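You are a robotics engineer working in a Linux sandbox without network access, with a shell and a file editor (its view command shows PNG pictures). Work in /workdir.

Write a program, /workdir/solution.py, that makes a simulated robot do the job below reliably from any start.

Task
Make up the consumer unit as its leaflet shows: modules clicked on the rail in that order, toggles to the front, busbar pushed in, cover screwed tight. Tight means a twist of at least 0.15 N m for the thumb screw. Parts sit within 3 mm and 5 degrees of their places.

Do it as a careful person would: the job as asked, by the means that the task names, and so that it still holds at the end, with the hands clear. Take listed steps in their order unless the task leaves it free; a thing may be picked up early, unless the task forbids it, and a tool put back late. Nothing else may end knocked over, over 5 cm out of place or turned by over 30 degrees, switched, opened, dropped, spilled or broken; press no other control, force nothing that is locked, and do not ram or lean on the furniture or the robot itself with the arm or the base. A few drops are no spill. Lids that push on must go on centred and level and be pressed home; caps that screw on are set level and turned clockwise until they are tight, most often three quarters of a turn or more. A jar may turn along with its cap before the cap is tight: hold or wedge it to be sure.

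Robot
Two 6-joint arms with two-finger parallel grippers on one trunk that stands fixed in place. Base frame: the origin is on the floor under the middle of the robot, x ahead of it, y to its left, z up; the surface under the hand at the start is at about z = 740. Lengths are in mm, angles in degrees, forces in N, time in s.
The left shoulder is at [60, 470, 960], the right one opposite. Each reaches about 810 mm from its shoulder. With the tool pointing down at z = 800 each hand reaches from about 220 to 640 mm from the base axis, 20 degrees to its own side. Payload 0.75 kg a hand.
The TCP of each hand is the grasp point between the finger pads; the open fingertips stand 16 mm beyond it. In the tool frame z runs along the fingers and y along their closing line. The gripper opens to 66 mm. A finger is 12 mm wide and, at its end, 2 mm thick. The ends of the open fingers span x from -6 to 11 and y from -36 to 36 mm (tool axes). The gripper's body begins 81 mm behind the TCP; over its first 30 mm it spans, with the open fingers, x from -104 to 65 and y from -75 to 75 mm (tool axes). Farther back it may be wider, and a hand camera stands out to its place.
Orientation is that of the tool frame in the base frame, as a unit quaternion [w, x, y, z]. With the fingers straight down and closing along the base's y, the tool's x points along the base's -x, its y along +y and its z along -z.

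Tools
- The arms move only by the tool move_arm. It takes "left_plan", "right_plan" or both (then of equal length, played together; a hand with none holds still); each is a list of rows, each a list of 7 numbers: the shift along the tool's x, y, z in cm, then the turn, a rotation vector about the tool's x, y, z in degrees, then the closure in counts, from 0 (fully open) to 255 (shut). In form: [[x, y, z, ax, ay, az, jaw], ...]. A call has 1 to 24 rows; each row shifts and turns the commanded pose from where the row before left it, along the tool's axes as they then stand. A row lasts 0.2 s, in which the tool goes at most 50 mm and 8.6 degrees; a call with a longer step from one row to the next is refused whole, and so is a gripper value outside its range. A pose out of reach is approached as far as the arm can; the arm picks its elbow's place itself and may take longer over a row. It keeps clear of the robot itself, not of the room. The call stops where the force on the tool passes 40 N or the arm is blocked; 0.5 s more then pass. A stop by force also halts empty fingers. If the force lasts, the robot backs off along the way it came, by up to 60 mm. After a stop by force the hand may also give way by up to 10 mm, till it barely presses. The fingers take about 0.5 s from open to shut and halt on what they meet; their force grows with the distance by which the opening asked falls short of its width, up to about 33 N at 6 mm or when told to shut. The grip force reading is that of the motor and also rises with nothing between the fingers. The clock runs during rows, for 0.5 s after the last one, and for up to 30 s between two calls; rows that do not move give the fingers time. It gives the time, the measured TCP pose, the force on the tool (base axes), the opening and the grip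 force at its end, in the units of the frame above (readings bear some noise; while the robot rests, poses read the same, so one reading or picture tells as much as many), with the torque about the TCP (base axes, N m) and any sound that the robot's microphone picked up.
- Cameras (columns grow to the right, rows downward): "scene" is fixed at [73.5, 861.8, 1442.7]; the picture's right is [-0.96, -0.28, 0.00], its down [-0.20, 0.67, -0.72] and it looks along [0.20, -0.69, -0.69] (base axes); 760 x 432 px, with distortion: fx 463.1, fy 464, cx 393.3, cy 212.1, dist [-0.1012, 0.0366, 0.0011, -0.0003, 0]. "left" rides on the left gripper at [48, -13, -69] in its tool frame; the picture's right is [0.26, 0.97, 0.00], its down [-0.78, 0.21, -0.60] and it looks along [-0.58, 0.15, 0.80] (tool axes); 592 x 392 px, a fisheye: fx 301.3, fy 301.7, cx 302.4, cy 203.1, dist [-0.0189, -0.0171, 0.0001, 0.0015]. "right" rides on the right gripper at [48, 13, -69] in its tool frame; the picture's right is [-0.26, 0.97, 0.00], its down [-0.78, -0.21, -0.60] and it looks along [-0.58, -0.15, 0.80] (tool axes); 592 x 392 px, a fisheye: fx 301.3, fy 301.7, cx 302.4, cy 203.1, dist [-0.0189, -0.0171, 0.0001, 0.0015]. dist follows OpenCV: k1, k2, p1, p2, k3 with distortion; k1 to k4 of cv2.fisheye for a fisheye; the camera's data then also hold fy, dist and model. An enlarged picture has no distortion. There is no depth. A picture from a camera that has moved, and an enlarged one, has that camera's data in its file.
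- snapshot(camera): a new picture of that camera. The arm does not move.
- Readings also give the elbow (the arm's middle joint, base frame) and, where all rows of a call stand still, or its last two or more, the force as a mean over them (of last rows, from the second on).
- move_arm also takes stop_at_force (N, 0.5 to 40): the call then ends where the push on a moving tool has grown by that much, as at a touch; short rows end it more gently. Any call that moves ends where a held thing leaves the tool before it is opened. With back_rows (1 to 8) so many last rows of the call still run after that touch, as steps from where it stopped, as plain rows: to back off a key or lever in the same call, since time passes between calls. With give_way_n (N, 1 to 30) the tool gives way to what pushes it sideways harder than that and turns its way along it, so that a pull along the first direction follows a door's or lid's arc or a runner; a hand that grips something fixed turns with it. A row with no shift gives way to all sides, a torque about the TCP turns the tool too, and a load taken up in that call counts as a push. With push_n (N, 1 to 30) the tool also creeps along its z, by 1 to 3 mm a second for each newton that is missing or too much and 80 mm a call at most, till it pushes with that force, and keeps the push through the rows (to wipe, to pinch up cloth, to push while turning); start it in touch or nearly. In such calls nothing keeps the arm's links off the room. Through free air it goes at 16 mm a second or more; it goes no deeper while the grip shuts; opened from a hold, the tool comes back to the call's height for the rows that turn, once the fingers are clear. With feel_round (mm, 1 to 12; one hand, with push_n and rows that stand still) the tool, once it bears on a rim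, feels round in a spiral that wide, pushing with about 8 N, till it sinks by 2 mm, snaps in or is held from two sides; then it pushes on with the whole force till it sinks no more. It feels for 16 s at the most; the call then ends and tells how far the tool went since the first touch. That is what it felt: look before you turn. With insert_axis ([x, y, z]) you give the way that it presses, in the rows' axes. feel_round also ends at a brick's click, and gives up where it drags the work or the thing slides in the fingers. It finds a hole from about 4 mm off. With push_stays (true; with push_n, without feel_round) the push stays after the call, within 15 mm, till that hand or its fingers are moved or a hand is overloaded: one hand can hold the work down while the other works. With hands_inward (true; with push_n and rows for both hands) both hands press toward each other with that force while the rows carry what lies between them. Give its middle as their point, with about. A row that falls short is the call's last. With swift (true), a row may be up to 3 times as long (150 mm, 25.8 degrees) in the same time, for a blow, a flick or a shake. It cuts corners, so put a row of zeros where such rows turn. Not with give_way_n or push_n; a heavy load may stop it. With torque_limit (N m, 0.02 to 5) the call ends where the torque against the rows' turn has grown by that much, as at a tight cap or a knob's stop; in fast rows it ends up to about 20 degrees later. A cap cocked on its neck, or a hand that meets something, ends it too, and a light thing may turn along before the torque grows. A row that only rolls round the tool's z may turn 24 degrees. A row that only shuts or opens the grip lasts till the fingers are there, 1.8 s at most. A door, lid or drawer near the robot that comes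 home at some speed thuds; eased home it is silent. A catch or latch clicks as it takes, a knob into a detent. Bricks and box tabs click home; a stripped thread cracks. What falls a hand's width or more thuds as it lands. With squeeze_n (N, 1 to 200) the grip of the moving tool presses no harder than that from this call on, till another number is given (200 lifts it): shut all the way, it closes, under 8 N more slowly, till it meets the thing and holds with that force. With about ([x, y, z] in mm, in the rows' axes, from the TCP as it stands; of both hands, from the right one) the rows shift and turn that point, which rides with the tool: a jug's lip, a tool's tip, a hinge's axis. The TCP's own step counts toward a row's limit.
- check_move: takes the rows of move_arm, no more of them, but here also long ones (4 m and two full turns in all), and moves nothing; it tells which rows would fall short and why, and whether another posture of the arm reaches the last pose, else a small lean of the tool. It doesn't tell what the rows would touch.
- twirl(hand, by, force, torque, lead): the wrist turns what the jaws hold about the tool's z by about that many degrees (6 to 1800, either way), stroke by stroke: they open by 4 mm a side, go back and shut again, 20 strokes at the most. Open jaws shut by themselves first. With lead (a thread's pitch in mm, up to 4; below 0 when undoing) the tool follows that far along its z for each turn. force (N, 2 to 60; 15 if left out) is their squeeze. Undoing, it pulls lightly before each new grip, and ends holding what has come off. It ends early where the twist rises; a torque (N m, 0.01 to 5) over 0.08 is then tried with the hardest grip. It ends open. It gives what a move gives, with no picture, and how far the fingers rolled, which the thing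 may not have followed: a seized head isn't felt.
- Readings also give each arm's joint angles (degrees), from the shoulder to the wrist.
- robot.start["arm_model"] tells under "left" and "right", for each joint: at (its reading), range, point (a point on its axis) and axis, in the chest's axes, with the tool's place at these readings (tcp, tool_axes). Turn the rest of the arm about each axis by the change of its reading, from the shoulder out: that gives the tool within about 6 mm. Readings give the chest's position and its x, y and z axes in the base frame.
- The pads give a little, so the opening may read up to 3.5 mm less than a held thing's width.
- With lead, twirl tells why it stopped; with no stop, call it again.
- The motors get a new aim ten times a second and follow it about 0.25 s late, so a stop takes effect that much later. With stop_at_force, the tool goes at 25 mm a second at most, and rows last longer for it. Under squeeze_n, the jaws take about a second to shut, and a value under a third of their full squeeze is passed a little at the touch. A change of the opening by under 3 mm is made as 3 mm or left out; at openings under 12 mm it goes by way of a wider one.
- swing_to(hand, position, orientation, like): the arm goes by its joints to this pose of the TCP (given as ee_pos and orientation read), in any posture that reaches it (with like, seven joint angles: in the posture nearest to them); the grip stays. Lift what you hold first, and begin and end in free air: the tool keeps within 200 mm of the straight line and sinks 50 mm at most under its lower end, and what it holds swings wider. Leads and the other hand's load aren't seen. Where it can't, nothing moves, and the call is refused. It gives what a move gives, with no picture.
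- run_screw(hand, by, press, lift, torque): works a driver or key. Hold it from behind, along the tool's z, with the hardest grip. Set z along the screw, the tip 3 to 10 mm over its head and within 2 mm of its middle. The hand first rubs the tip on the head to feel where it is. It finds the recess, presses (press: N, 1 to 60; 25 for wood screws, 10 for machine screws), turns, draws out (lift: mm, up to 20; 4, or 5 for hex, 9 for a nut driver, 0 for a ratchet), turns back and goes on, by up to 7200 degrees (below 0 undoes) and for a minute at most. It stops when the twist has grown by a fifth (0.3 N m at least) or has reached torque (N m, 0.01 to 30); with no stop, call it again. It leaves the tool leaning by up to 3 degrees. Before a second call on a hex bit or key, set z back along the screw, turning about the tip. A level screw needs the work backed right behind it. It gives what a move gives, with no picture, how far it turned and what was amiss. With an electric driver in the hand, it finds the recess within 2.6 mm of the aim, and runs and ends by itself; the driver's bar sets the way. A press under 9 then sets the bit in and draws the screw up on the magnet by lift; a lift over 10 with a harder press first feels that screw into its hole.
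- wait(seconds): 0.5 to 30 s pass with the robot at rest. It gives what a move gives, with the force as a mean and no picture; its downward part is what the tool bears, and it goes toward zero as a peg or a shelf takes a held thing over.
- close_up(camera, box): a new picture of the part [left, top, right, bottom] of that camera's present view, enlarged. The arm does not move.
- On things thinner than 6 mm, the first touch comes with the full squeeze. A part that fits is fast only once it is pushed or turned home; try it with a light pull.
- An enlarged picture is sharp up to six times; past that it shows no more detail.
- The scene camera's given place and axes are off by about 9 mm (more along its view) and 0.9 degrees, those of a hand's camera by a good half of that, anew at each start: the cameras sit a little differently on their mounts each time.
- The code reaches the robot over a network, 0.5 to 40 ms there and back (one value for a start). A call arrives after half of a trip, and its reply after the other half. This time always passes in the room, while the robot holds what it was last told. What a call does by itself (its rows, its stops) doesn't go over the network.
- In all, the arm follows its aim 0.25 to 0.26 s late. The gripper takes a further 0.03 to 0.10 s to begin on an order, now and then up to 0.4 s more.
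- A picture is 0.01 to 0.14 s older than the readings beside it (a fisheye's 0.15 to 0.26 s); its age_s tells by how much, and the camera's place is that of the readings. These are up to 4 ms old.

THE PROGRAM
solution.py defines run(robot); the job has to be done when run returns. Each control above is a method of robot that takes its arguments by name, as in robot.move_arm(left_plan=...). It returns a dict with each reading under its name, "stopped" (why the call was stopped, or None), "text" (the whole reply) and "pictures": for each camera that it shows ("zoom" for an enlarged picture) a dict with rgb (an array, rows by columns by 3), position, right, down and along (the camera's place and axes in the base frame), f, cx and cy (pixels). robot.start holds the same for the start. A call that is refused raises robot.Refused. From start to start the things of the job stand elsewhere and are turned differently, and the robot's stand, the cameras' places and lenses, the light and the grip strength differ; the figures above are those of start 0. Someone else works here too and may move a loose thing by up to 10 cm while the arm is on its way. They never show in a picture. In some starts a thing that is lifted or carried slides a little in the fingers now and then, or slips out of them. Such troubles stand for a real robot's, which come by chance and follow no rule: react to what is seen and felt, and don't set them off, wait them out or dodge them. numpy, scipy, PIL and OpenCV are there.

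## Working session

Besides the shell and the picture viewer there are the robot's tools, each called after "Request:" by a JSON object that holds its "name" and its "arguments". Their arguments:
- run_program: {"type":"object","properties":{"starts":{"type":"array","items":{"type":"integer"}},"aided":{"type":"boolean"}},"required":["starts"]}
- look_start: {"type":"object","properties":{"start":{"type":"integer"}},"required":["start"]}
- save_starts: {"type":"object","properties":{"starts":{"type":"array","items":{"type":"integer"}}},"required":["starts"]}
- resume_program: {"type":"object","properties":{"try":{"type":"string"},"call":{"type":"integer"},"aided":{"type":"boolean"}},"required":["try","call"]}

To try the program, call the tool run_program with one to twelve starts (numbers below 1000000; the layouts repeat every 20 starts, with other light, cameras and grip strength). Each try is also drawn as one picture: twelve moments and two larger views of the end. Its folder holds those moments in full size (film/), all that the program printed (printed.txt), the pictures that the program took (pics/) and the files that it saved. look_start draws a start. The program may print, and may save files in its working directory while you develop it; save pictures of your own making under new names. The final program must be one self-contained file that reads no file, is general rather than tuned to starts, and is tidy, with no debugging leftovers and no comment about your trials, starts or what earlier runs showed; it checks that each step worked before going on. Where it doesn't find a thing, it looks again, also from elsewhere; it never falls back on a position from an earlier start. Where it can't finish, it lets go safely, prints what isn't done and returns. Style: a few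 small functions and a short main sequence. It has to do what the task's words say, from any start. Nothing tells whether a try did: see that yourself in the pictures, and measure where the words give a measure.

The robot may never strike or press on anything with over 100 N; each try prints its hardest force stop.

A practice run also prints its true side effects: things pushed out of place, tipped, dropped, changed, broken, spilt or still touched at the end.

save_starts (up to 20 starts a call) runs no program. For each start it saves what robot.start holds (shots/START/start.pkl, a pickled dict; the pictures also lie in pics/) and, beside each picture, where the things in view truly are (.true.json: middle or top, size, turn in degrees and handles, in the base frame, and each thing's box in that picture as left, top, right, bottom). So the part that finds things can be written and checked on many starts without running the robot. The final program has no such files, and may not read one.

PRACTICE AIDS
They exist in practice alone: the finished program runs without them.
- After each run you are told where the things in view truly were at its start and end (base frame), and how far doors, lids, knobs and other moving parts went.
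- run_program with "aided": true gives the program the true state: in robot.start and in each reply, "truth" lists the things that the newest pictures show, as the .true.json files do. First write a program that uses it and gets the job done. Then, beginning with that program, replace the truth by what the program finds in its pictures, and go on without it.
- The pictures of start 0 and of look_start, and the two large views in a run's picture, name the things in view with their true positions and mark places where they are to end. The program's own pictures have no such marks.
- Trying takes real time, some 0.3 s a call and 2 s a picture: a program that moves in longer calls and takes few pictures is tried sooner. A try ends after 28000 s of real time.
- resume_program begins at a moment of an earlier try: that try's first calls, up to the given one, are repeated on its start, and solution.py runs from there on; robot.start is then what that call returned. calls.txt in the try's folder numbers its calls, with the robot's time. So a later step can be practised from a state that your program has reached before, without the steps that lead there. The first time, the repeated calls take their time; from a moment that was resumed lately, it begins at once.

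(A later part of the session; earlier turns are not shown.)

```bash
cd /workdir; ls -laR runs/002_start0; cat runs/002_start0/calls.txt
```

```text
runs/002_start0:
total 1080
drwxr-xr-x 4 agent agent    4096 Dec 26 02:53 .
drwxr-xr-x 3 agent agent    4096 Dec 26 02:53 ..
-rw-r--r-- 1 agent agent      85 Jan  1  1970 calls.txt
drwxr-xr-x 2 agent agent    4096 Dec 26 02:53 film
-rw-r--r-- 1 agent agent 1077002 Jan  1  1970 film.png
drwxr-xr-x 2 agent agent    4096 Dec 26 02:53 pics
-rw-r--r-- 1 agent agent    2115 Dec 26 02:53 printed.txt
-rw-r--r-- 1 agent agent     763 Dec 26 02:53 solution.py

runs/002_start0/film:
total 3512
drwxr-xr-x 2 agent agent   4096 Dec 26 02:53 .
drwxr-xr-x 4 agent agent   4096 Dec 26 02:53 ..
-rw-r--r-- 1 agent agent 297321 Jan  1  1970 00_0s.png
-rw-r--r-- 1 agent agent 297321 Jan  1  1970 01_0s.png
-rw-r--r-- 1 agent agent 297321 Jan  1  1970 02_0s.png
-rw-r--r-- 1 agent agent 297321 Jan  1  1970 03_0s.png
-rw-r--r-- 1 agent agent 297321 Jan  1  1970 04_0s.png
-rw-r--r-- 1 agent agent 297321 Jan  1  1970 05_0s.png
-rw-r--r-- 1 agent agent 296852 Jan  1  1970 06_1s.png
-rw-r--r-- 1 agent agent 296852 Jan  1  1970 07_1s.png
-rw-r--r-- 1 agent agent 296852 Jan  1  1970 08_1s.png
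-rw-r--r-- 1 agent agent 296852 Jan  1  1970 09_1s.png
-rw-r--r-- 1 agent agent 296852 Jan  1  1970 10_1s.png
-rw-r--r-- 1 agent agent 296852 Jan  1  1970 11_1s.png

runs/002_start0/pics:
total 3056
drwxr-xr-x 2 agent agent   4096 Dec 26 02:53 .
drwxr-xr-x 4 agent agent   4096 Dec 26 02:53 ..
-rw-r--r-- 1 agent agent    273 Jan  1  1970 000_left.json
-rw-r--r-- 1 agent agent 324801 Jan  1  1970 000_left.png
-rw-r--r-- 1 agent agent    273 Jan  1  1970 000_right.json
-rw-r--r-- 1 agent agent 311408 Jan  1  1970 000_right.png
-rw-r--r-- 1 agent agent    275 Jan  1  1970 000_scene.json
-rw-r--r-- 1 agent agent 482458 Jan  1  1970 000_scene.png
-rw-r--r-- 1 agent agent    195 Jan  1  1970 001_zoom.json
-rw-r--r-- 1 agent agent 467662 Jan  1  1970 001_zoom.png
-rw-r--r-- 1 agent agent    196 Jan  1  1970 002_zoom.json
-rw-r--r-- 1 agent agent 546488 Jan  1  1970 002_zoom.png
-rw-r--r-- 1 agent agent    197 Jan  1  1970 003_zoom.json
-rw-r--r-- 1 agent agent 512070 Jan  1  1970 003_zoom.png
-rw-r--r-- 1 agent agent    197 Jan  1  1970 004_zoom.json
-rw-r--r-- 1 agent agent 427446 Jan  1  1970 004_zoom.png
1 0.1 s close_up
2 0.1 s close_up
3 0.1 s close_up
4 0.1 s close_up
5 1.4 s move_arm
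```

View /workdir/runs/002_start0/film.png

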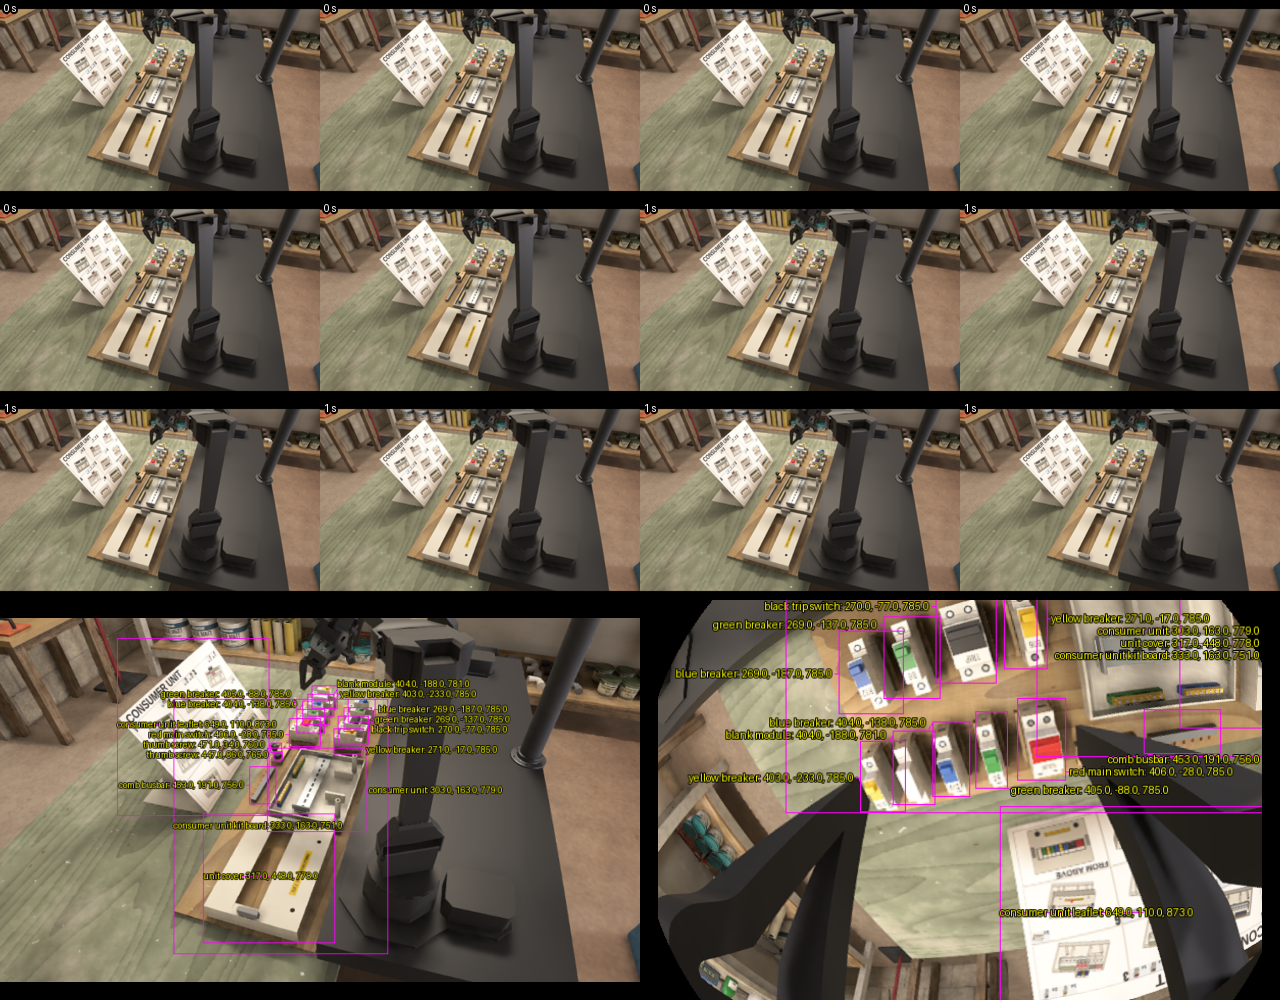

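View /workdir/runs/002_start0/pics/001_zoom.png

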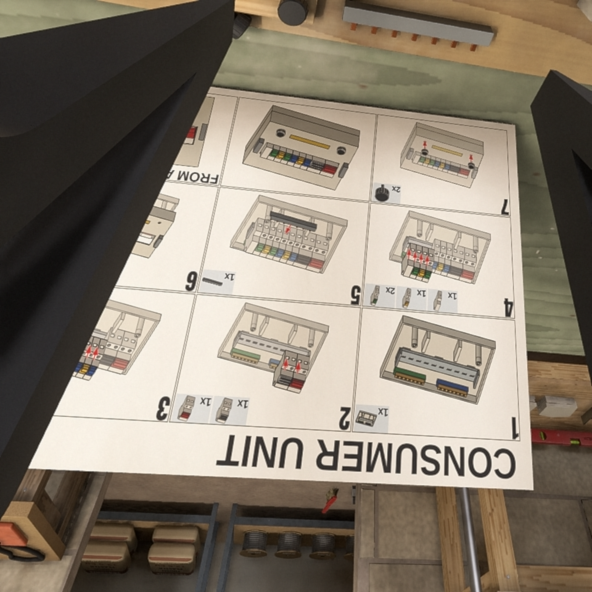

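View /workdir/runs/002_start0/pics/003_zoom.png

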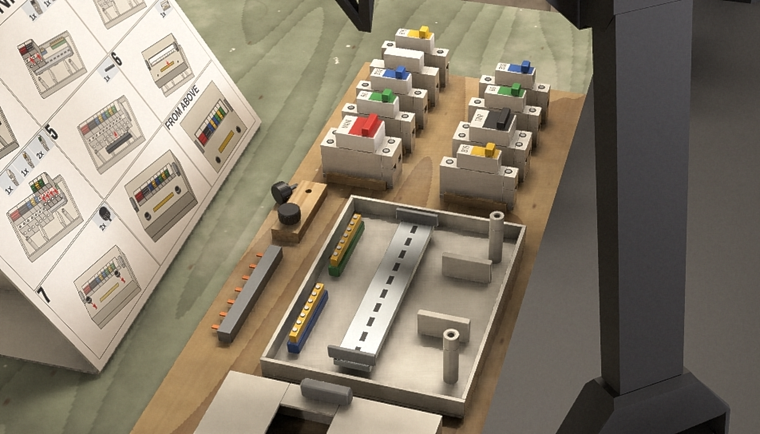

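```bash
cd /workdir; cat > solution.py <<'EOF'
import os, sys, time
import numpy as np
def run(robot):
    r = robot.move_arm(left_plan=[[0,0,0,0,0,0,255]]*4)
    r = robot.move_arm(left_plan=[[0,0,0,0,-8,0,255]]*6)
    r = robot.move_arm(left_plan=[[3,0,0,0,0,0,255]]*3+[[0,0,0,0,0,0,255]]*2)
    print(r['text'])
    r = robot.snapshot(camera='left')
    print(r['text'])
EOF
```

```text
(no output)
```

Request:
{"name": "run_program", "arguments": {"starts": [0]}}

```text
start 0: the program ran to its end; ended at 5 s after 4 calls; force stops 0; side effects: none; picture: runs/003_start0/film.png
truly, at the start (base frame, mm): consumer unit middle [303.0, 163.0, 779.0], turned -91.0 degrees; comb busbar middle [453.0, 191.0, 756.0], turned -91.0 degrees; unit cover middle [317.0, 448.0, 778.0], turned -91.0 degrees; red main switch middle [406.0, -28.0, 785.0], turned -91.0 degrees; black trip switch middle [270.0, -77.0, 785.0], turned -91.0 degrees; blue breaker middle [404.0, -138.0, 785.0], turned -91.0 degrees; yellow breaker middle [403.0, -233.0, 785.0], turned -91.0 degrees; blue breaker middle [269.0, -187.0, 785.0], turned -91.0 degrees; green breaker middle [405.0, -88.0, 785.0], turned -91.0 degrees; yellow breaker middle [271.0, -17.0, 785.0], turned -91.0 degrees; green breaker middle [269.0, -137.0, 785.0], turned -91.0 degrees; blank module middle [404.0, -188.0, 781.0], turned -91.0 degrees; thumb screw middle [447.0, 86.0, 765.0], turned -91.0 degrees; thumb screw middle [471.0, 34.0, 760.0], turned -124.0 degrees; consumer unit kit board middle [333.0, 163.0, 751.0], turned -91.0 degrees; consumer unit leaflet middle [649.0, 110.0, 873.0], turned -89.0 degrees
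truly, at the end (base frame, mm): consumer unit middle [303.0, 163.0, 779.0], turned -91.0 degrees; comb busbar middle [453.0, 191.0, 756.0], turned -91.0 degrees; unit cover middle [317.0, 448.0, 778.0], turned -91.0 degrees; red main switch middle [406.0, -28.0, 785.0], turned -91.0 degrees; black trip switch middle [270.0, -77.0, 785.0], turned -91.0 degrees; blue breaker middle [404.0, -138.0, 785.0], turned -91.0 degrees; yellow breaker middle [403.0, -233.0, 785.0], turned -91.0 degrees; blue breaker middle [269.0, -187.0, 785.0], turned -91.0 degrees; green breaker middle [405.0, -88.0, 785.0], turned -91.0 degrees; yellow breaker middle [271.0, -17.0, 785.0], turned -91.0 degrees; green breaker middle [269.0, -137.0, 785.0], turned -91.0 degrees; blank module middle [404.0, -188.0, 781.0], turned -91.0 degrees; thumb screw middle [447.0, 86.0, 765.0], turned -91.0 degrees; thumb screw middle [471.0, 34.0, 760.0], turned -124.0 degrees; consumer unit kit board middle [333.0, 163.0, 751.0], turned -91.0 degrees; consumer unit leaflet middle [649.0, 110.0, 873.0], turned -89.0 degrees
t: 5.0
left_ee_pos: [267.3, 136.7, 995.5]
left_orientation: [0.405, -0.004, 0.914, 0.002]
left_wrist_force: [1.0, -4.3, 5.4]
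left_mean force: [0.59, -4.48, 4.72]
left_ft_torque: [0.19, 0.02, 0.32]
left_grip_width: 0.0
left_grip_force: 23.1
left_joint angles: [80.0, 1.8, 0.0, 113.5, -52.8, 66.6, 103.6]
left_elbow: [72.0, 402.1, 1258.0]
right_ee_pos: [281.1, -70.4, 1042.2]
right_orientation: [-0.004, 0.0, 1.0, -0.006]
right_wrist_force: [-0.2, 0.1, 0.2]
right_mean force: [-0.12, 0.02, -0.24]
right_ft_torque: [-0.05, 0.02, -0.02]
right_grip_width: 65.9
right_grip_force: 0.0
right_joint angles: [61.0, 20.3, 0.0, 65.6, 0.0, 94.8, 60.9]
right_elbow: [137.0, -330.1, 1221.0]
left joints allow a turn about the tool's z of: [270.0, -70.0]
chest position: [0.0, -0.0, 959.9]
chest axes: [[1.0, 0.0, 0.0], [0.0, 1.0, 0.0], [0.0, 0.0, 1.0]]
taken
```

View /workdir/runs/003_start0/pics/001_left.png

```text
The path /workdir/runs/003_start0/pics/001_left.png does not exist. Please provide a valid path.
```

```bash
cd /workdir; ls runs/003_start0/pics/
```

```text
000_left.json
000_left.png
000_right.json
000_right.png
000_scene.json
000_scene.png
004_left.json
004_left.png
```

View /workdir/runs/003_start0/pics/004_left.png

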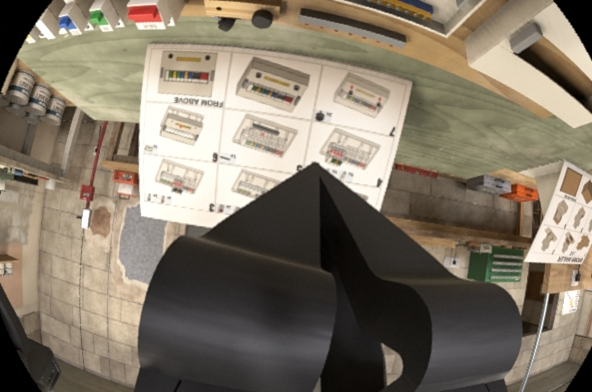

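```bash
cd /workdir; cat > solution.py <<'EOF'
import os, sys, time
import numpy as np
def run(robot):
    r = robot.move_arm(left_plan=[[0,0,0,0,-8,0,0]]*6)
    r = robot.move_arm(left_plan=[[3,0,0,0,0,0,0]]*3+[[0,0,0,0,0,0,0]]*2)
    r = robot.snapshot(camera='left')
    for (x,y) in [(360,185),(265,185),(185,175),(355,145),(265,135),(185,125),(360,95),(272,85),(188,72)]:
        robot.close_up(camera='left', box=[x-42,y-35,x+42,y+35])
EOF
```

```text
(no output)
```

Request:
{"name": "run_program", "arguments": {"starts": [0]}}

```text
start 0: the program ran to its end; ended at 4 s after 12 calls; force stops 0; side effects: none; picture: runs/004_start0/film.png
truly, at the start (base frame, mm): consumer unit middle [303.0, 163.0, 779.0], turned -91.0 degrees; comb busbar middle [453.0, 191.0, 756.0], turned -91.0 degrees; unit cover middle [317.0, 448.0, 778.0], turned -91.0 degrees; red main switch middle [406.0, -28.0, 785.0], turned -91.0 degrees; black trip switch middle [270.0, -77.0, 785.0], turned -91.0 degrees; blue breaker middle [404.0, -138.0, 785.0], turned -91.0 degrees; yellow breaker middle [403.0, -233.0, 785.0], turned -91.0 degrees; blue breaker middle [269.0, -187.0, 785.0], turned -91.0 degrees; green breaker middle [405.0, -88.0, 785.0], turned -91.0 degrees; yellow breaker middle [271.0, -17.0, 785.0], turned -91.0 degrees; green breaker middle [269.0, -137.0, 785.0], turned -91.0 degrees; blank module middle [404.0, -188.0, 781.0], turned -91.0 degrees; thumb screw middle [447.0, 86.0, 765.0], turned -91.0 degrees; thumb screw middle [471.0, 34.0, 760.0], turned -124.0 degrees; consumer unit kit board middle [333.0, 163.0, 751.0], turned -91.0 degrees; consumer unit leaflet middle [649.0, 110.0, 873.0], turned -89.0 degrees
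truly, at the end (base frame, mm): consumer unit middle [303.0, 163.0, 779.0], turned -91.0 degrees; comb busbar middle [453.0, 191.0, 756.0], turned -91.0 degrees; unit cover middle [317.0, 448.0, 778.0], turned -91.0 degrees; red main switch middle [406.0, -28.0, 785.0], turned -91.0 degrees; black trip switch middle [270.0, -77.0, 785.0], turned -91.0 degrees; blue breaker middle [404.0, -138.0, 785.0], turned -91.0 degrees; yellow breaker middle [403.0, -233.0, 785.0], turned -91.0 degrees; blue breaker middle [269.0, -187.0, 785.0], turned -91.0 degrees; green breaker middle [405.0, -88.0, 785.0], turned -91.0 degrees; yellow breaker middle [271.0, -17.0, 785.0], turned -91.0 degrees; green breaker middle [269.0, -137.0, 785.0], turned -91.0 degrees; blank module middle [404.0, -188.0, 781.0], turned -91.0 degrees; thumb screw middle [447.0, 86.0, 765.0], turned -91.0 degrees; thumb screw middle [471.0, 34.0, 760.0], turned -124.0 degrees; consumer unit kit board middle [333.0, 163.0, 751.0], turned -91.0 degrees; consumer unit leaflet middle [649.0, 110.0, 873.0], turned -89.0 degrees
```

```bash
cd /workdir; d=$(ls -d runs/* | tail -1); ls $d/pics; python3 -c "
import cv2,numpy as np,glob
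f=sorted(glob.glob('$d/pics/*zoom.png'))
ims=[cv2.rotate(cv2.imread(x),cv2.ROTATE_180) for x in f]
print([i.shape for i in ims])
ims=[cv2.resize(i,(592,500)) for i in ims]
cv2.imwrite('tmp/a.png',np.vstack([np.hstack(ims[r*3:r*3+3]) for r in range(3)]))
"
```

```text
000_left.json
000_left.png
000_right.json
000_right.png
000_scene.json
000_scene.png
003_left.json
003_left.png
004_zoom.json
004_zoom.png
005_zoom.json
005_zoom.png
006_zoom.json
006_zoom.png
007_zoom.json
007_zoom.png
008_zoom.json
008_zoom.png
009_zoom.json
009_zoom.png
010_zoom.json
010_zoom.png
011_zoom.json
011_zoom.png
012_zoom.json
012_zoom.png
[(592, 592, 3), (592, 592, 3), (592, 592, 3), (592, 592, 3), (592, 592, 3), (592, 592, 3), (592, 592, 3), (592, 592, 3), (592, 592, 3)]
```

View /workdir/tmp/a.png

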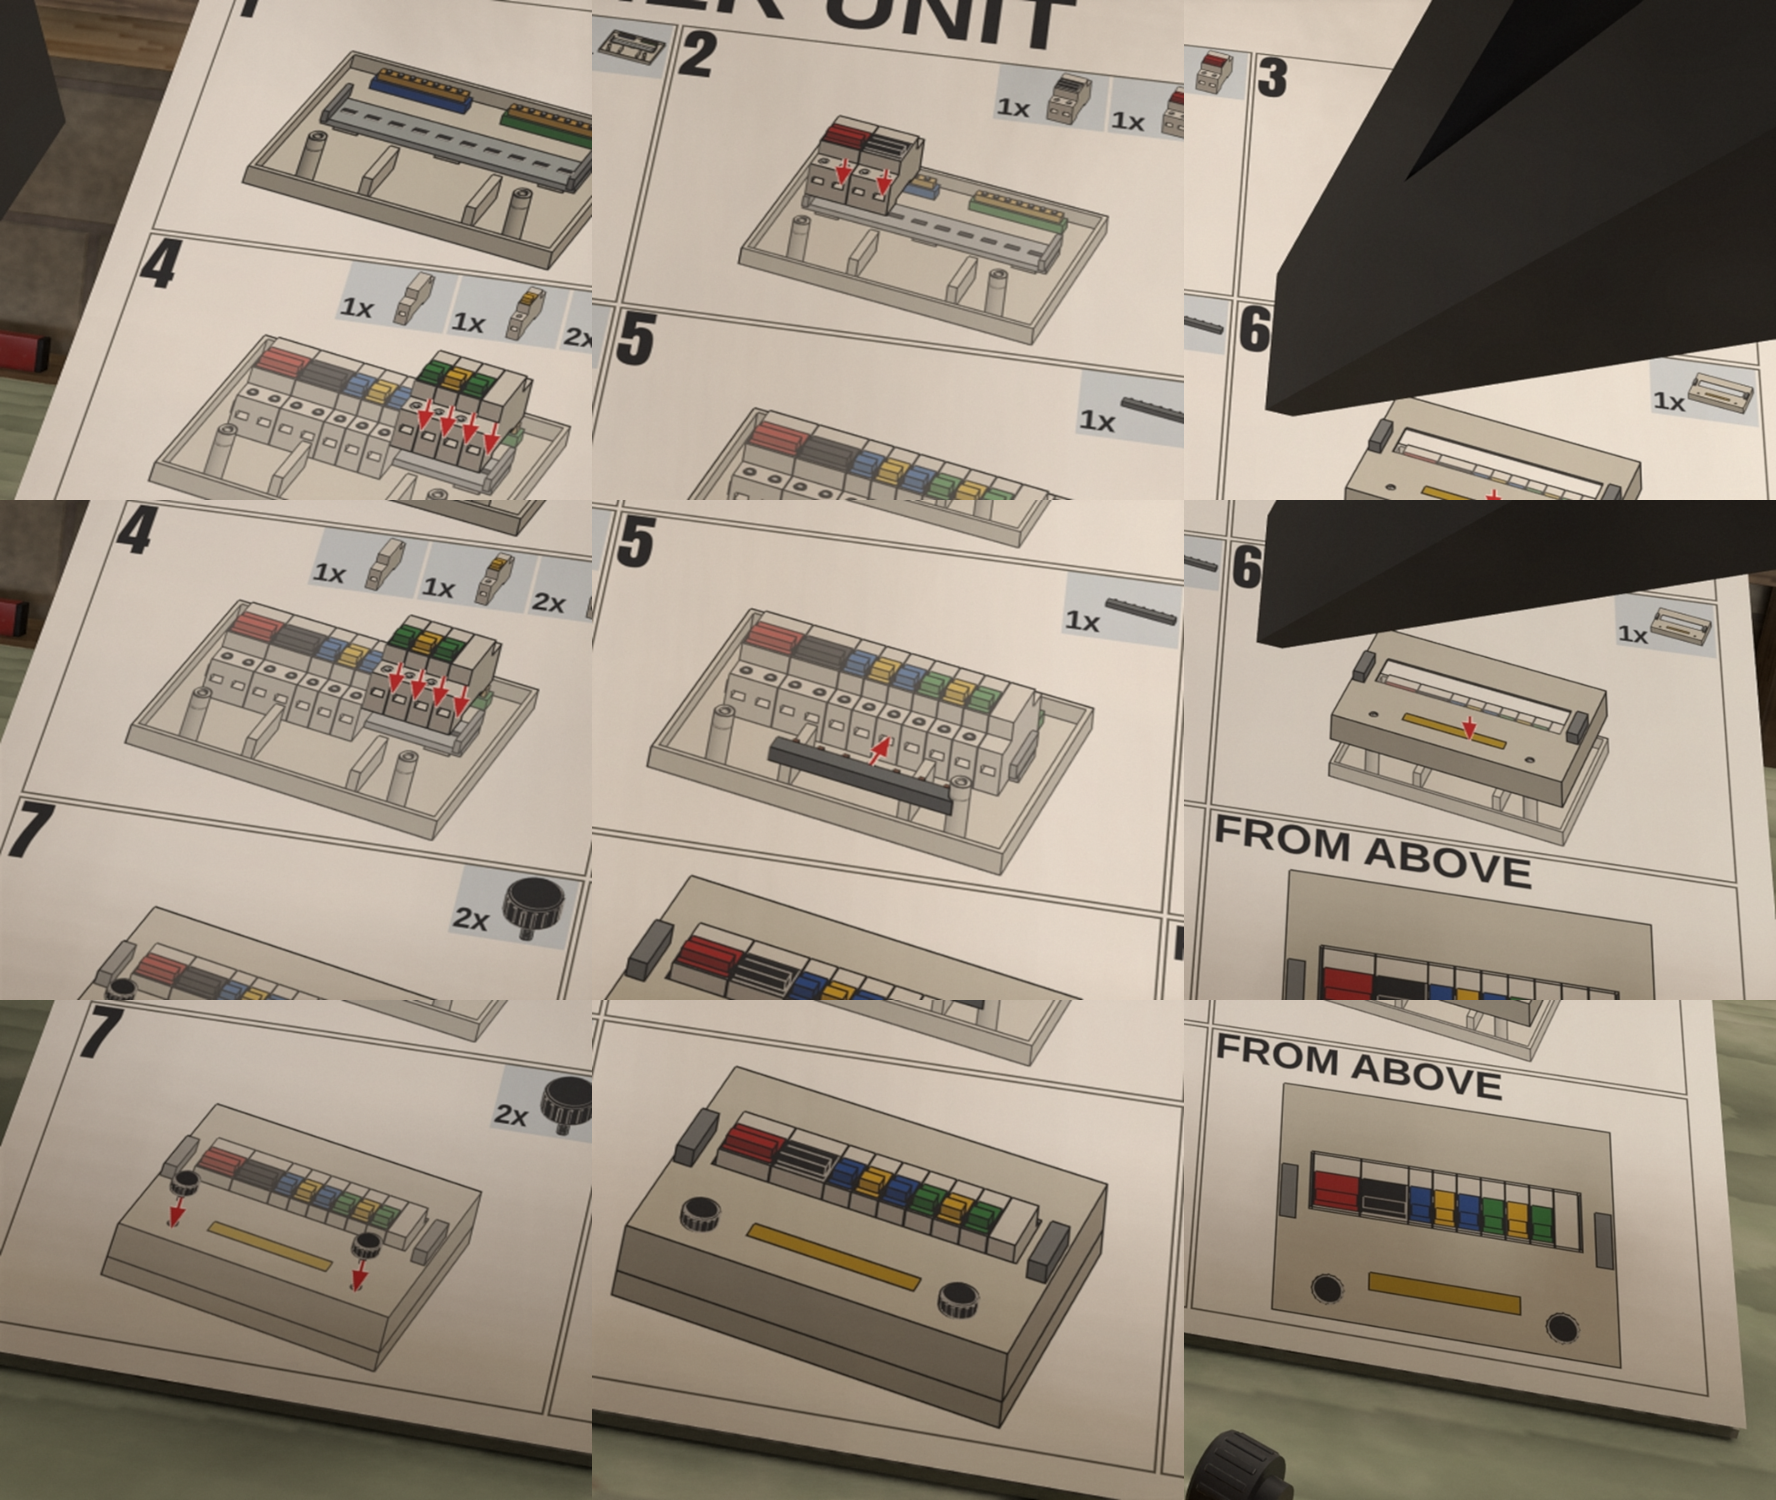

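```bash
cd /workdir; cat > solution.py <<'EOF'
import os, sys, time
import numpy as np
from scipy.spatial.transform import Rotation as Ro
def run(robot):
    s=robot.start
    L=[t for t in s['truth'] if 'leaflet' in t['name']][0]
    print(L)
    yaw=np.radians(L['yaw']); u=np.array([np.cos(yaw),np.sin(yaw),0]); v=np.array([-u[1],u[0],0])
    P=np.array(L['centre'])+u*135-v*70; P[2]=785
    r = robot.move_arm(left_plan=[[0,0,0,0,-8,0,0]]*5+[[0,0,0,0,0,0,0]]*2)
    p = robot.snapshot(camera='left')['pictures']['left']
    d=P-p['position']; c=np.array([d@p['right'],d@p['down'],d@p['along']])
    th=np.arctan2(np.hypot(c[0],c[1]),c[2]); k=p['dist']
    td=th*(1+k[0]*th**2+k[1]*th**4)
    x,y=c[:2]/np.hypot(c[0],c[1])*td*p['f']+[p['cx'],p['cy']]
    robot.close_up(camera='left', box=[max(0,x-60),max(0,y-60),x+60,y+60])
EOF
```

```text
(no output)
```

Request:
{"name": "run_program", "arguments": {"starts": [1,3,4,5,6,7], "aided": true}}

```text
start 1: the program ran to its end; ended at 2 s after 3 calls; force stops 0; side effects: none; picture: runs/005_start1/film.png
truly, at the start (base frame, mm): consumer unit middle [361.0, 275.0, 779.0], turned -90.0 degrees; comb busbar middle [521.0, 336.0, 756.0], turned -90.0 degrees; unit cover middle [372.0, 560.0, 778.0], turned -90.0 degrees; red main switch middle [465.0, 85.0, 785.0], turned -90.0 degrees; black trip switch middle [311.0, -134.0, 767.0], turned -114.0 degrees; blue breaker middle [465.0, -25.0, 785.0], turned -90.0 degrees; yellow breaker middle [464.0, -120.0, 785.0], turned -90.0 degrees; blue breaker middle [329.0, -75.0, 785.0], turned -90.0 degrees; green breaker middle [465.0, 25.0, 785.0], turned -90.0 degrees; yellow breaker middle [330.0, 95.0, 785.0], turned -90.0 degrees; green breaker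 middle [330.0, -25.0, 785.0], turned -90.0 degrees; blank module middle [464.0, -75.0, 781.0], turned -90.0 degrees; thumb screw middle [505.0, 199.0, 765.0], turned -90.0 degrees; thumb screw middle [505.0, 146.0, 765.0], turned -90.0 degrees; consumer unit kit board middle [391.0, 275.0, 751.0], turned -90.0 degrees; consumer unit leaflet middle [675.0, 270.0, 873.0], turned -85.0 degrees
truly, at the end (base frame, mm): consumer unit middle [361.0, 275.0, 779.0], turned -90.0 degrees; comb busbar middle [521.0, 336.0, 756.0], turned -90.0 degrees; unit cover middle [372.0, 560.0, 778.0], turned -90.0 degrees; red main switch middle [465.0, 85.0, 785.0], turned -90.0 degrees; black trip switch middle [311.0, -134.0, 767.0], turned -114.0 degrees; blue breaker middle [465.0, -25.0, 785.0], turned -90.0 degrees; yellow breaker middle [464.0, -120.0, 785.0], turned -90.0 degrees; blue breaker middle [329.0, -75.0, 785.0], turned -90.0 degrees; green breaker middle [465.0, 25.0, 785.0], turned -90.0 degrees; yellow breaker middle [330.0, 95.0, 785.0], turned -90.0 degrees; green breaker middle [330.0, -25.0, 785.0], turned -90.0 degrees; blank module middle [464.0, -75.0, 781.0], turned -90.0 degrees; thumb screw middle [505.0, 199.0, 765.0], turned -90.0 degrees; thumb screw middle [505.0, 146.0, 765.0], turned -90.0 degrees; consumer unit kit board middle [391.0, 275.0, 751.0], turned -90.0 degrees; consumer unit leaflet middle [675.0, 270.0, 873.0], turned -85.0 degrees
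{'name': 'consumer unit leaflet', 'centre': [675.0, 270.0, 873.0], 'size': [420.0, 193.0, 265.0], 'yaw': -85.0, 'tilt': 0, 'foot_top_z': [740.0, 1005.0]}

start 3: the program ran to its end; ended at 2 s after 3 calls; force stops 0; side effects: none; picture: runs/005_start3/film.png
truly, at the start (base frame, mm): consumer unit middle [333.0, 316.0, 779.0], turned -90.0 degrees; comb busbar middle [463.0, 350.0, 756.0], turned -90.0 degrees; unit cover middle [322.0, 604.0, 778.0], turned -90.0 degrees; red main switch middle [420.0, 129.0, 785.0], turned -90.0 degrees; black trip switch middle [285.0, 79.0, 785.0], turned -90.0 degrees; blue breaker middle [420.0, 19.0, 785.0], turned -90.0 degrees; yellow breaker middle [421.0, -76.0, 785.0], turned -90.0 degrees; blue breaker middle [285.0, -31.0, 785.0], turned -90.0 degrees; green breaker middle [420.0, 69.0, 785.0], turned -90.0 degrees; yellow breaker middle [285.0, 139.0, 785.0], turned -90.0 degrees; green breaker middle [285.0, 19.0, 785.0], turned -90.0 degrees; blank module middle [420.0, -31.0, 781.0], turned -90.0 degrees; thumb screw middle [459.0, 245.0, 765.0], turned -90.0 degrees; thumb screw middle [459.0, 192.0, 765.0], turned -90.0 degrees; consumer unit kit board middle [344.0, 319.0, 751.0], turned -90.0 degrees; consumer unit leaflet middle [622.0, 383.0, 873.0], turned -89.0 degrees
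truly, at the end (base frame, mm): consumer unit middle [333.0, 316.0, 779.0], turned -90.0 degrees; comb busbar middle [463.0, 350.0, 756.0], turned -90.0 degrees; unit cover middle [322.0, 604.0, 778.0], turned -90.0 degrees; red main switch middle [420.0, 129.0, 785.0], turned -90.0 degrees; black trip switch middle [285.0, 79.0, 785.0], turned -90.0 degrees; blue breaker middle [420.0, 19.0, 785.0], turned -90.0 degrees; yellow breaker middle [421.0, -76.0, 785.0], turned -90.0 degrees; blue breaker middle [285.0, -31.0, 785.0], turned -90.0 degrees; green breaker middle [420.0, 69.0, 785.0], turned -90.0 degrees; yellow breaker middle [285.0, 139.0, 785.0], turned -90.0 degrees; green breaker middle [285.0, 19.0, 785.0], turned -90.0 degrees; blank module middle [420.0, -31.0, 781.0], turned -90.0 degrees; thumb screw middle [459.0, 245.0, 765.0], turned -90.0 degrees; thumb screw middle [459.0, 192.0, 765.0], turned -90.0 degrees; consumer unit kit board middle [344.0, 319.0, 751.0], turned -90.0 degrees; consumer unit leaflet middle [622.0, 383.0, 873.0], turned -89.0 degrees
{'name': 'consumer unit leaflet', 'centre': [622.0, 383.0, 873.0], 'size': [420.0, 193.0, 265.0], 'yaw': -89.0, 'tilt': 0, 'foot_top_z': [740.0, 1005.0]}

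start 4: the program ran to its end; ended at 2 s after 3 calls; force stops 0; side effects: none; picture: runs/005_start4/film.png
truly, at the start (base frame, mm): consumer unit middle [298.0, 173.0, 779.0], turned -88.0 degrees; comb busbar middle [447.0, 207.0, 756.0], turned -88.0 degrees; unit cover middle [299.0, 458.0, 778.0], turned -88.0 degrees; red main switch middle [409.0, -14.0, 785.0], turned -88.0 degrees; black trip switch middle [275.0, -68.0, 785.0], turned -88.0 degrees; blue breaker middle [412.0, -124.0, 785.0], turned -88.0 degrees; yellow breaker middle [415.0, -219.0, 785.0], turned -88.0 degrees; blue breaker middle [279.0, -178.0, 785.0], turned -88.0 degrees; green breaker middle [411.0, -74.0, 785.0], turned -88.0 degrees; yellow breaker middle [274.0, -8.0, 785.0], turned -88.0 degrees; green breaker middle [277.0, -128.0, 785.0], turned -88.0 degrees; blank module middle [414.0, -174.0, 781.0], turned -88.0 degrees; thumb screw middle [445.0, 102.0, 765.0], turned -88.0 degrees; thumb screw middle [447.0, 49.0, 765.0], turned -88.0 degrees; consumer unit kit board middle [328.0, 174.0, 751.0], turned -88.0 degrees; consumer unit leaflet middle [620.0, 227.0, 873.0], turned -86.0 degrees
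truly, at the end (base frame, mm): consumer unit middle [298.0, 173.0, 779.0], turned -88.0 degrees; comb busbar middle [447.0, 207.0, 756.0], turned -88.0 degrees; unit cover middle [299.0, 458.0, 778.0], turned -88.0 degrees; red main switch middle [409.0, -14.0, 785.0], turned -88.0 degrees; black trip switch middle [275.0, -68.0, 785.0], turned -88.0 degrees; blue breaker middle [412.0, -124.0, 785.0], turned -88.0 degrees; yellow breaker middle [415.0, -219.0, 785.0], turned -88.0 degrees; blue breaker middle [279.0, -178.0, 785.0], turned -88.0 degrees; green breaker middle [411.0, -74.0, 785.0], turned -88.0 degrees; yellow breaker middle [274.0, -8.0, 785.0], turned -88.0 degrees; green breaker middle [277.0, -128.0, 785.0], turned -88.0 degrees; blank module middle [414.0, -174.0, 781.0], turned -88.0 degrees; thumb screw middle [445.0, 102.0, 765.0], turned -88.0 degrees; thumb screw middle [447.0, 49.0, 765.0], turned -88.0 degrees; consumer unit kit board middle [328.0, 174.0, 751.0], turned -88.0 degrees; consumer unit leaflet middle [620.0, 227.0, 873.0], turned -86.0 degrees
{'name': 'consumer unit leaflet', 'centre': [620.0, 227.0, 873.0], 'size': [420.0, 193.0, 265.0], 'yaw': -86.0, 'tilt': 0, 'foot_top_z': [740.0, 1005.0]}

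start 5: the program ran to its end; ended at 2 s after 3 calls; force stops 0; side effects: none; picture: runs/005_start5/film.png
truly, at the start (base frame, mm): consumer unit middle [347.0, 166.0, 779.0], turned -89.0 degrees; comb busbar middle [497.0, 198.0, 756.0], turned -89.0 degrees; unit cover middle [353.0, 451.0, 778.0], turned -89.0 degrees; red main switch middle [455.0, -23.0, 785.0], turned -89.0 degrees; black trip switch middle [320.0, -75.0, 785.0], turned -89.0 degrees; blue breaker middle [456.0, -133.0, 785.0], turned -89.0 degrees; yellow breaker middle [457.0, -228.0, 785.0], turned -89.0 degrees; blue breaker middle [322.0, -185.0, 785.0], turned -89.0 degrees; green breaker middle [455.0, -83.0, 785.0], turned -89.0 degrees; yellow breaker middle [319.0, -15.0, 785.0], turned -89.0 degrees; green breaker middle [321.0, -135.0, 785.0], turned -89.0 degrees; blank module middle [457.0, -183.0, 781.0], turned -89.0 degrees; thumb screw middle [493.0, 93.0, 765.0], turned -89.0 degrees; thumb screw middle [494.0, 40.0, 765.0], turned -89.0 degrees; consumer unit kit board middle [377.0, 166.0, 751.0], turned -89.0 degrees; consumer unit leaflet middle [696.0, 204.0, 873.0], turned -79.0 degrees
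truly, at the end (base frame, mm): consumer unit middle [347.0, 166.0, 779.0], turned -89.0 degrees; comb busbar middle [497.0, 198.0, 756.0], turned -89.0 degrees; unit cover middle [353.0, 451.0, 778.0], turned -89.0 degrees; red main switch middle [455.0, -23.0, 785.0], turned -89.0 degrees; black trip switch middle [320.0, -75.0, 785.0], turned -89.0 degrees; blue breaker middle [456.0, -133.0, 785.0], turned -89.0 degrees; yellow breaker middle [457.0, -228.0, 785.0], turned -89.0 degrees; blue breaker middle [322.0, -185.0, 785.0], turned -89.0 degrees; green breaker middle [455.0, -83.0, 785.0], turned -89.0 degrees; yellow breaker middle [319.0, -15.0, 785.0], turned -89.0 degrees; green breaker middle [321.0, -135.0, 785.0], turned -89.0 degrees; blank module middle [457.0, -183.0, 781.0], turned -89.0 degrees; thumb screw middle [493.0, 93.0, 765.0], turned -89.0 degrees; thumb screw middle [494.0, 40.0, 765.0], turned -89.0 degrees; consumer unit kit board middle [377.0, 166.0, 751.0], turned -89.0 degrees; consumer unit leaflet middle [696.0, 204.0, 873.0], turned -79.0 degrees
{'name': 'consumer unit leaflet', 'centre': [696.0, 204.0, 873.0], 'size': [420.0, 193.0, 265.0], 'yaw': -79.0, 'tilt': 0, 'foot_top_z': [740.0, 1005.0]}

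start 6: the program ran to its end; ended at 2 s after 3 calls; force stops 0; side effects: none; picture: runs/005_start6/film.png
truly, at the start (base frame, mm): consumer unit middle [298.0, 120.0, 779.0], turned -90.0 degrees; comb busbar middle [448.0, 150.0, 756.0], turned -90.0 degrees; unit cover middle [308.0, 405.0, 778.0], turned -90.0 degrees; red main switch middle [317.0, -286.0, 767.0], turned -65.0 degrees; black trip switch middle [268.0, -120.0, 785.0], turned -90.0 degrees; blue breaker middle [403.0, -180.0, 785.0], turned -90.0 degrees; yellow breaker middle [403.0, -275.0, 785.0], turned -90.0 degrees; blue breaker middle [268.0, -230.0, 785.0], turned -90.0 degrees; green breaker middle [403.0, -130.0, 785.0], turned -90.0 degrees; yellow breaker middle [268.0, -60.0, 785.0], turned -90.0 degrees; green breaker middle [268.0, -180.0, 785.0], turned -90.0 degrees; blank module middle [403.0, -230.0, 781.0], turned -90.0 degrees; thumb screw middle [443.0, 45.0, 765.0], turned -90.0 degrees; thumb screw middle [443.0, -8.0, 765.0], turned -90.0 degrees; consumer unit kit board middle [328.0, 120.0, 751.0], turned -90.0 degrees; consumer unit leaflet middle [640.0, 36.0, 873.0], turned -84.0 degrees
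truly, at the end (base frame, mm): consumer unit middle [298.0, 120.0, 779.0], turned -90.0 degrees; comb busbar middle [448.0, 150.0, 756.0], turned -90.0 degrees; unit cover middle [308.0, 405.0, 778.0], turned -90.0 degrees; red main switch middle [317.0, -286.0, 767.0], turned -65.0 degrees; black trip switch middle [268.0, -120.0, 785.0], turned -90.0 degrees; blue breaker middle [403.0, -180.0, 785.0], turned -90.0 degrees; yellow breaker middle [403.0, -275.0, 785.0], turned -90.0 degrees; blue breaker middle [268.0, -230.0, 785.0], turned -90.0 degrees; green breaker middle [403.0, -130.0, 785.0], turned -90.0 degrees; yellow breaker middle [268.0, -60.0, 785.0], turned -90.0 degrees; green breaker middle [268.0, -180.0, 785.0], turned -90.0 degrees; blank module middle [403.0, -230.0, 781.0], turned -90.0 degrees; thumb screw middle [443.0, 45.0, 765.0], turned -90.0 degrees; thumb screw middle [443.0, -8.0, 765.0], turned -90.0 degrees; consumer unit kit board middle [328.0, 120.0, 751.0], turned -90.0 degrees; consumer unit leaflet middle [640.0, 36.0, 873.0], turned -84.0 degrees
{'name': 'consumer unit leaflet', 'centre': [640.0, 36.0, 873.0], 'size': [420.0, 193.0, 265.0], 'yaw': -84.0, 'tilt': 0, 'foot_top_z': [740.0, 1005.0]}

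start 7: the program ran to its end; ended at 2 s after 3 calls; force stops 0; side effects: none; picture: runs/005_start7/film.png
truly, at the start (base frame, mm): consumer unit middle [349.0, 153.0, 779.0], turned -88.0 degrees; comb busbar middle [498.0, 187.0, 756.0], turned -88.0 degrees; unit cover middle [351.0, 438.0, 778.0], turned -88.0 degrees; red main switch middle [459.0, -34.0, 785.0], turned -88.0 degrees; black trip switch middle [384.0, -261.0, 767.0], turned -78.0 degrees; blue breaker middle [463.0, -144.0, 785.0], turned -88.0 degrees; yellow breaker middle [465.0, -239.0, 785.0], turned -88.0 degrees; blue breaker middle [329.0, -198.0, 785.0], turned -88.0 degrees; green breaker middle [461.0, -94.0, 785.0], turned -88.0 degrees; yellow breaker middle [324.0, -28.0, 785.0], turned -88.0 degrees; green breaker middle [328.0, -148.0, 785.0], turned -88.0 degrees; blank module middle [464.0, -194.0, 781.0], turned -88.0 degrees; thumb screw middle [496.0, 82.0, 765.0], turned -88.0 degrees; thumb screw middle [498.0, 29.0, 765.0], turned -88.0 degrees; consumer unit kit board middle [379.0, 154.0, 751.0], turned -88.0 degrees; consumer unit leaflet middle [689.0, 56.0, 873.0], turned -94.0 degrees
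truly, at the end (base frame, mm): consumer unit middle [349.0, 153.0, 779.0], turned -88.0 degrees; comb busbar middle [498.0, 187.0, 756.0], turned -88.0 degrees; unit cover middle [351.0, 438.0, 778.0], turned -88.0 degrees; red main switch middle [459.0, -34.0, 785.0], turned -88.0 degrees; black trip switch middle [384.0, -261.0, 767.0], turned -78.0 degrees; blue breaker middle [463.0, -144.0, 785.0], turned -88.0 degrees; yellow breaker middle [465.0, -239.0, 785.0], turned -88.0 degrees; blue breaker middle [329.0, -198.0, 785.0], turned -88.0 degrees; green breaker middle [461.0, -94.0, 785.0], turned -88.0 degrees; yellow breaker middle [324.0, -28.0, 785.0], turned -88.0 degrees; green breaker middle [328.0, -148.0, 785.0], turned -88.0 degrees; blank module middle [464.0, -194.0, 781.0], turned -88.0 degrees; thumb screw middle [496.0, 82.0, 765.0], turned -88.0 degrees; thumb screw middle [498.0, 29.0, 765.0], turned -88.0 degrees; consumer unit kit board middle [379.0, 154.0, 751.0], turned -88.0 degrees; consumer unit leaflet middle [689.0, 56.0, 873.0], turned -94.0 degrees
{'name': 'consumer unit leaflet', 'centre': [689.0, 56.0, 873.0], 'size': [420.0, 193.0, 265.0], 'yaw': -94.0, 'tilt': 0, 'foot_top_z': [740.0, 1005.0]}
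```

```bash
cd /workdir; python3 -c "
import cv2,numpy as np,glob
f=sorted(glob.glob('runs/*/pics/*zoom.png'))[-6:]
print(f)
ims=[cv2.rotate(cv2.imread(x),cv2.ROTATE_180) for x in f]
ims=[cv2.resize(i,(400,400)) for i in ims]
cv2.imwrite('tmp/a.png',np.vstack([np.hstack(ims[r*3:r*3+3]) for r in range(2)]))
"
```

```text
['runs/005_start1/pics/003_zoom.png', 'runs/005_start3/pics/003_zoom.png', 'runs/005_start4/pics/003_zoom.png', 'runs/005_start5/pics/003_zoom.png', 'runs/005_start6/pics/003_zoom.png', 'runs/005_start7/pics/003_zoom.png']
```

View /workdir/tmp/a.png

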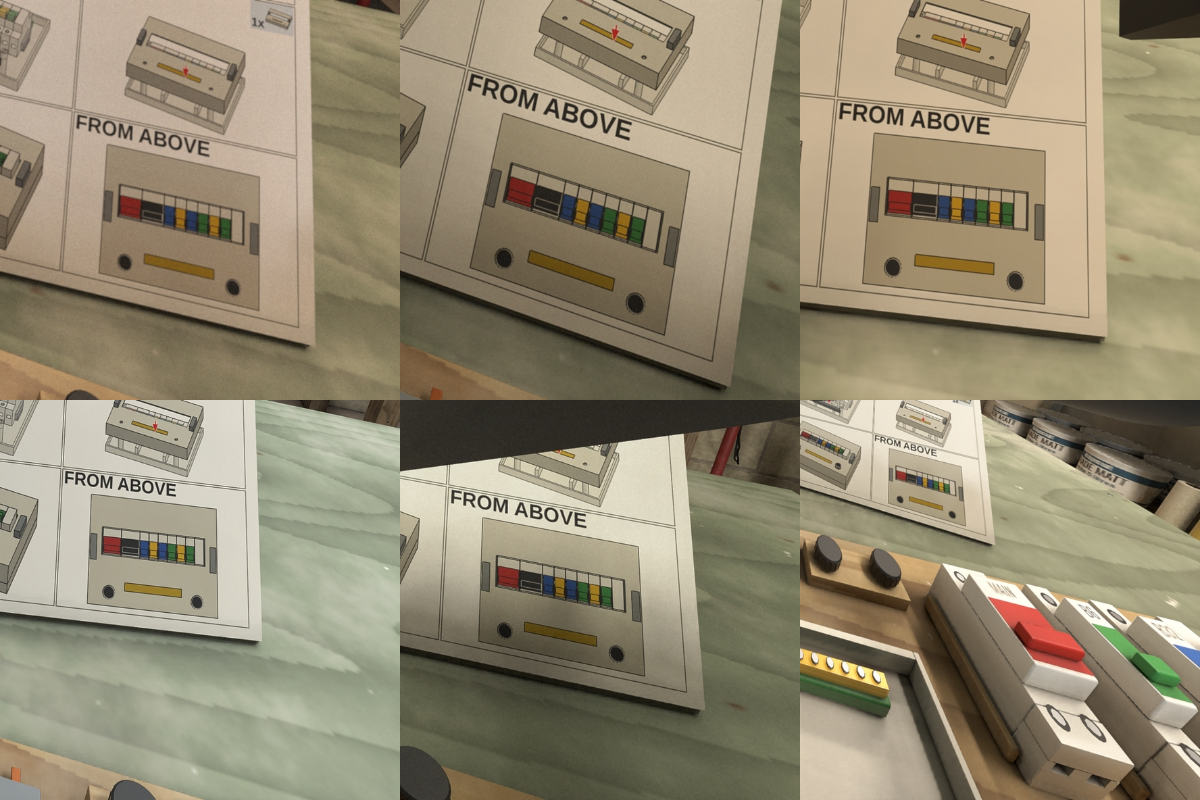

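```bash
cd /workdir
mkdir -p dev; cat > dev/x0.py <<'EOF'
import numpy as np, pickle, time
from scipy.spatial.transform import Rotation as Ro
np.set_printoptions(precision=2,suppress=True,linewidth=200)
def pose(r,h):
    q=r[h+'_orientation']; T=np.eye(4); T[:3,:3]=Ro.from_quat([q[1],q[2],q[3],q[0]]).as_matrix(); T[:3,3]=r[h+'_ee_pos']; return T
def down(p,yaw=0,tilt=0,roll=0):
    T=np.eye(4); T[:3,:3]=Ro.from_euler('z',yaw,degrees=True).as_matrix()@np.diag([-1.,1,-1])@Ro.from_euler('YX',[-tilt,roll],degrees=True).as_matrix(); T[:3,3]=p; return T
class Arm:
    def __init__(s,robot,h):
        s.r=robot; s.h=h; s.last=robot.start; s.cmd=pose(robot.start,h); s.jaw=0; s.log=[]
    def go(s,T,step=30,still=0,**kw):
        A=s.cmd; d=T[:3,3]-A[:3,3]; w=Ro.from_matrix(A[:3,:3].T@T[:3,:3]).as_rotvec()
        n=int(max(1,np.ceil(np.linalg.norm(d)/step),np.ceil(np.degrees(np.linalg.norm(w))/8)))
        rows=[]
        for i in range(n):
            R=A[:3,:3]@Ro.from_rotvec(w*i/n).as_matrix()
            rows.append([*(R.T@d/n/10),*np.degrees(w/n),s.jaw])
        rows+=[[0]*6+[s.jaw]]*still
        for i in range(0,len(rows),24):
            s.last=s.r.move_arm(**{s.h+'_plan':[[float(x) for x in r] for r in rows[i:i+24]]},**kw)
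        s.cmd=T.copy(); return s.last
    def err(s):
        M=pose(s.last,s.h); return np.r_[M[:3,3]-s.cmd[:3,3],np.degrees(Ro.from_matrix(M[:3,:3]@s.cmd[:3,:3].T).as_rotvec())]
EOF
cat > solution.py <<'EOF'
import sys; sys.path.insert(0,'/workdir/dev')
from x0 import *
def run(robot):
    a=Arm(robot,'left')
    def rep(n): print(n,a.last['t'],'err',a.err(),'pos',a.last['left_ee_pos'],'F',a.last['left_wrist_force'],a.last['stopped'])
    t0=time.time()
    a.go(down([300,160,930],0)); rep('go')
    for i in range(3): a.go(a.cmd); rep('null')
    for ax in range(3):
        for sg,n in ((1,5),(-1,6)):
            for i in range(n):
                T=a.cmd.copy(); T[ax,3]+=sg*2; a.go(T); rep(f'ax{ax} {sg}')
    for sg,n in ((1,4),(-1,4)):
        for i in range(n):
            T=a.cmd.copy(); T[:3,:3]=Ro.from_euler('y',sg,degrees=True).as_matrix()@T[:3,:3]; a.go(T); rep(f'ry {sg}')
    print(time.time()-t0)
    t0=time.time()
    robot.snapshot(camera='left'); print(time.time()-t0)
    robot.close_up(camera='left',box=[200,0,400,200]); print(time.time()-t0)
EOF
```

```text
(no output)
```

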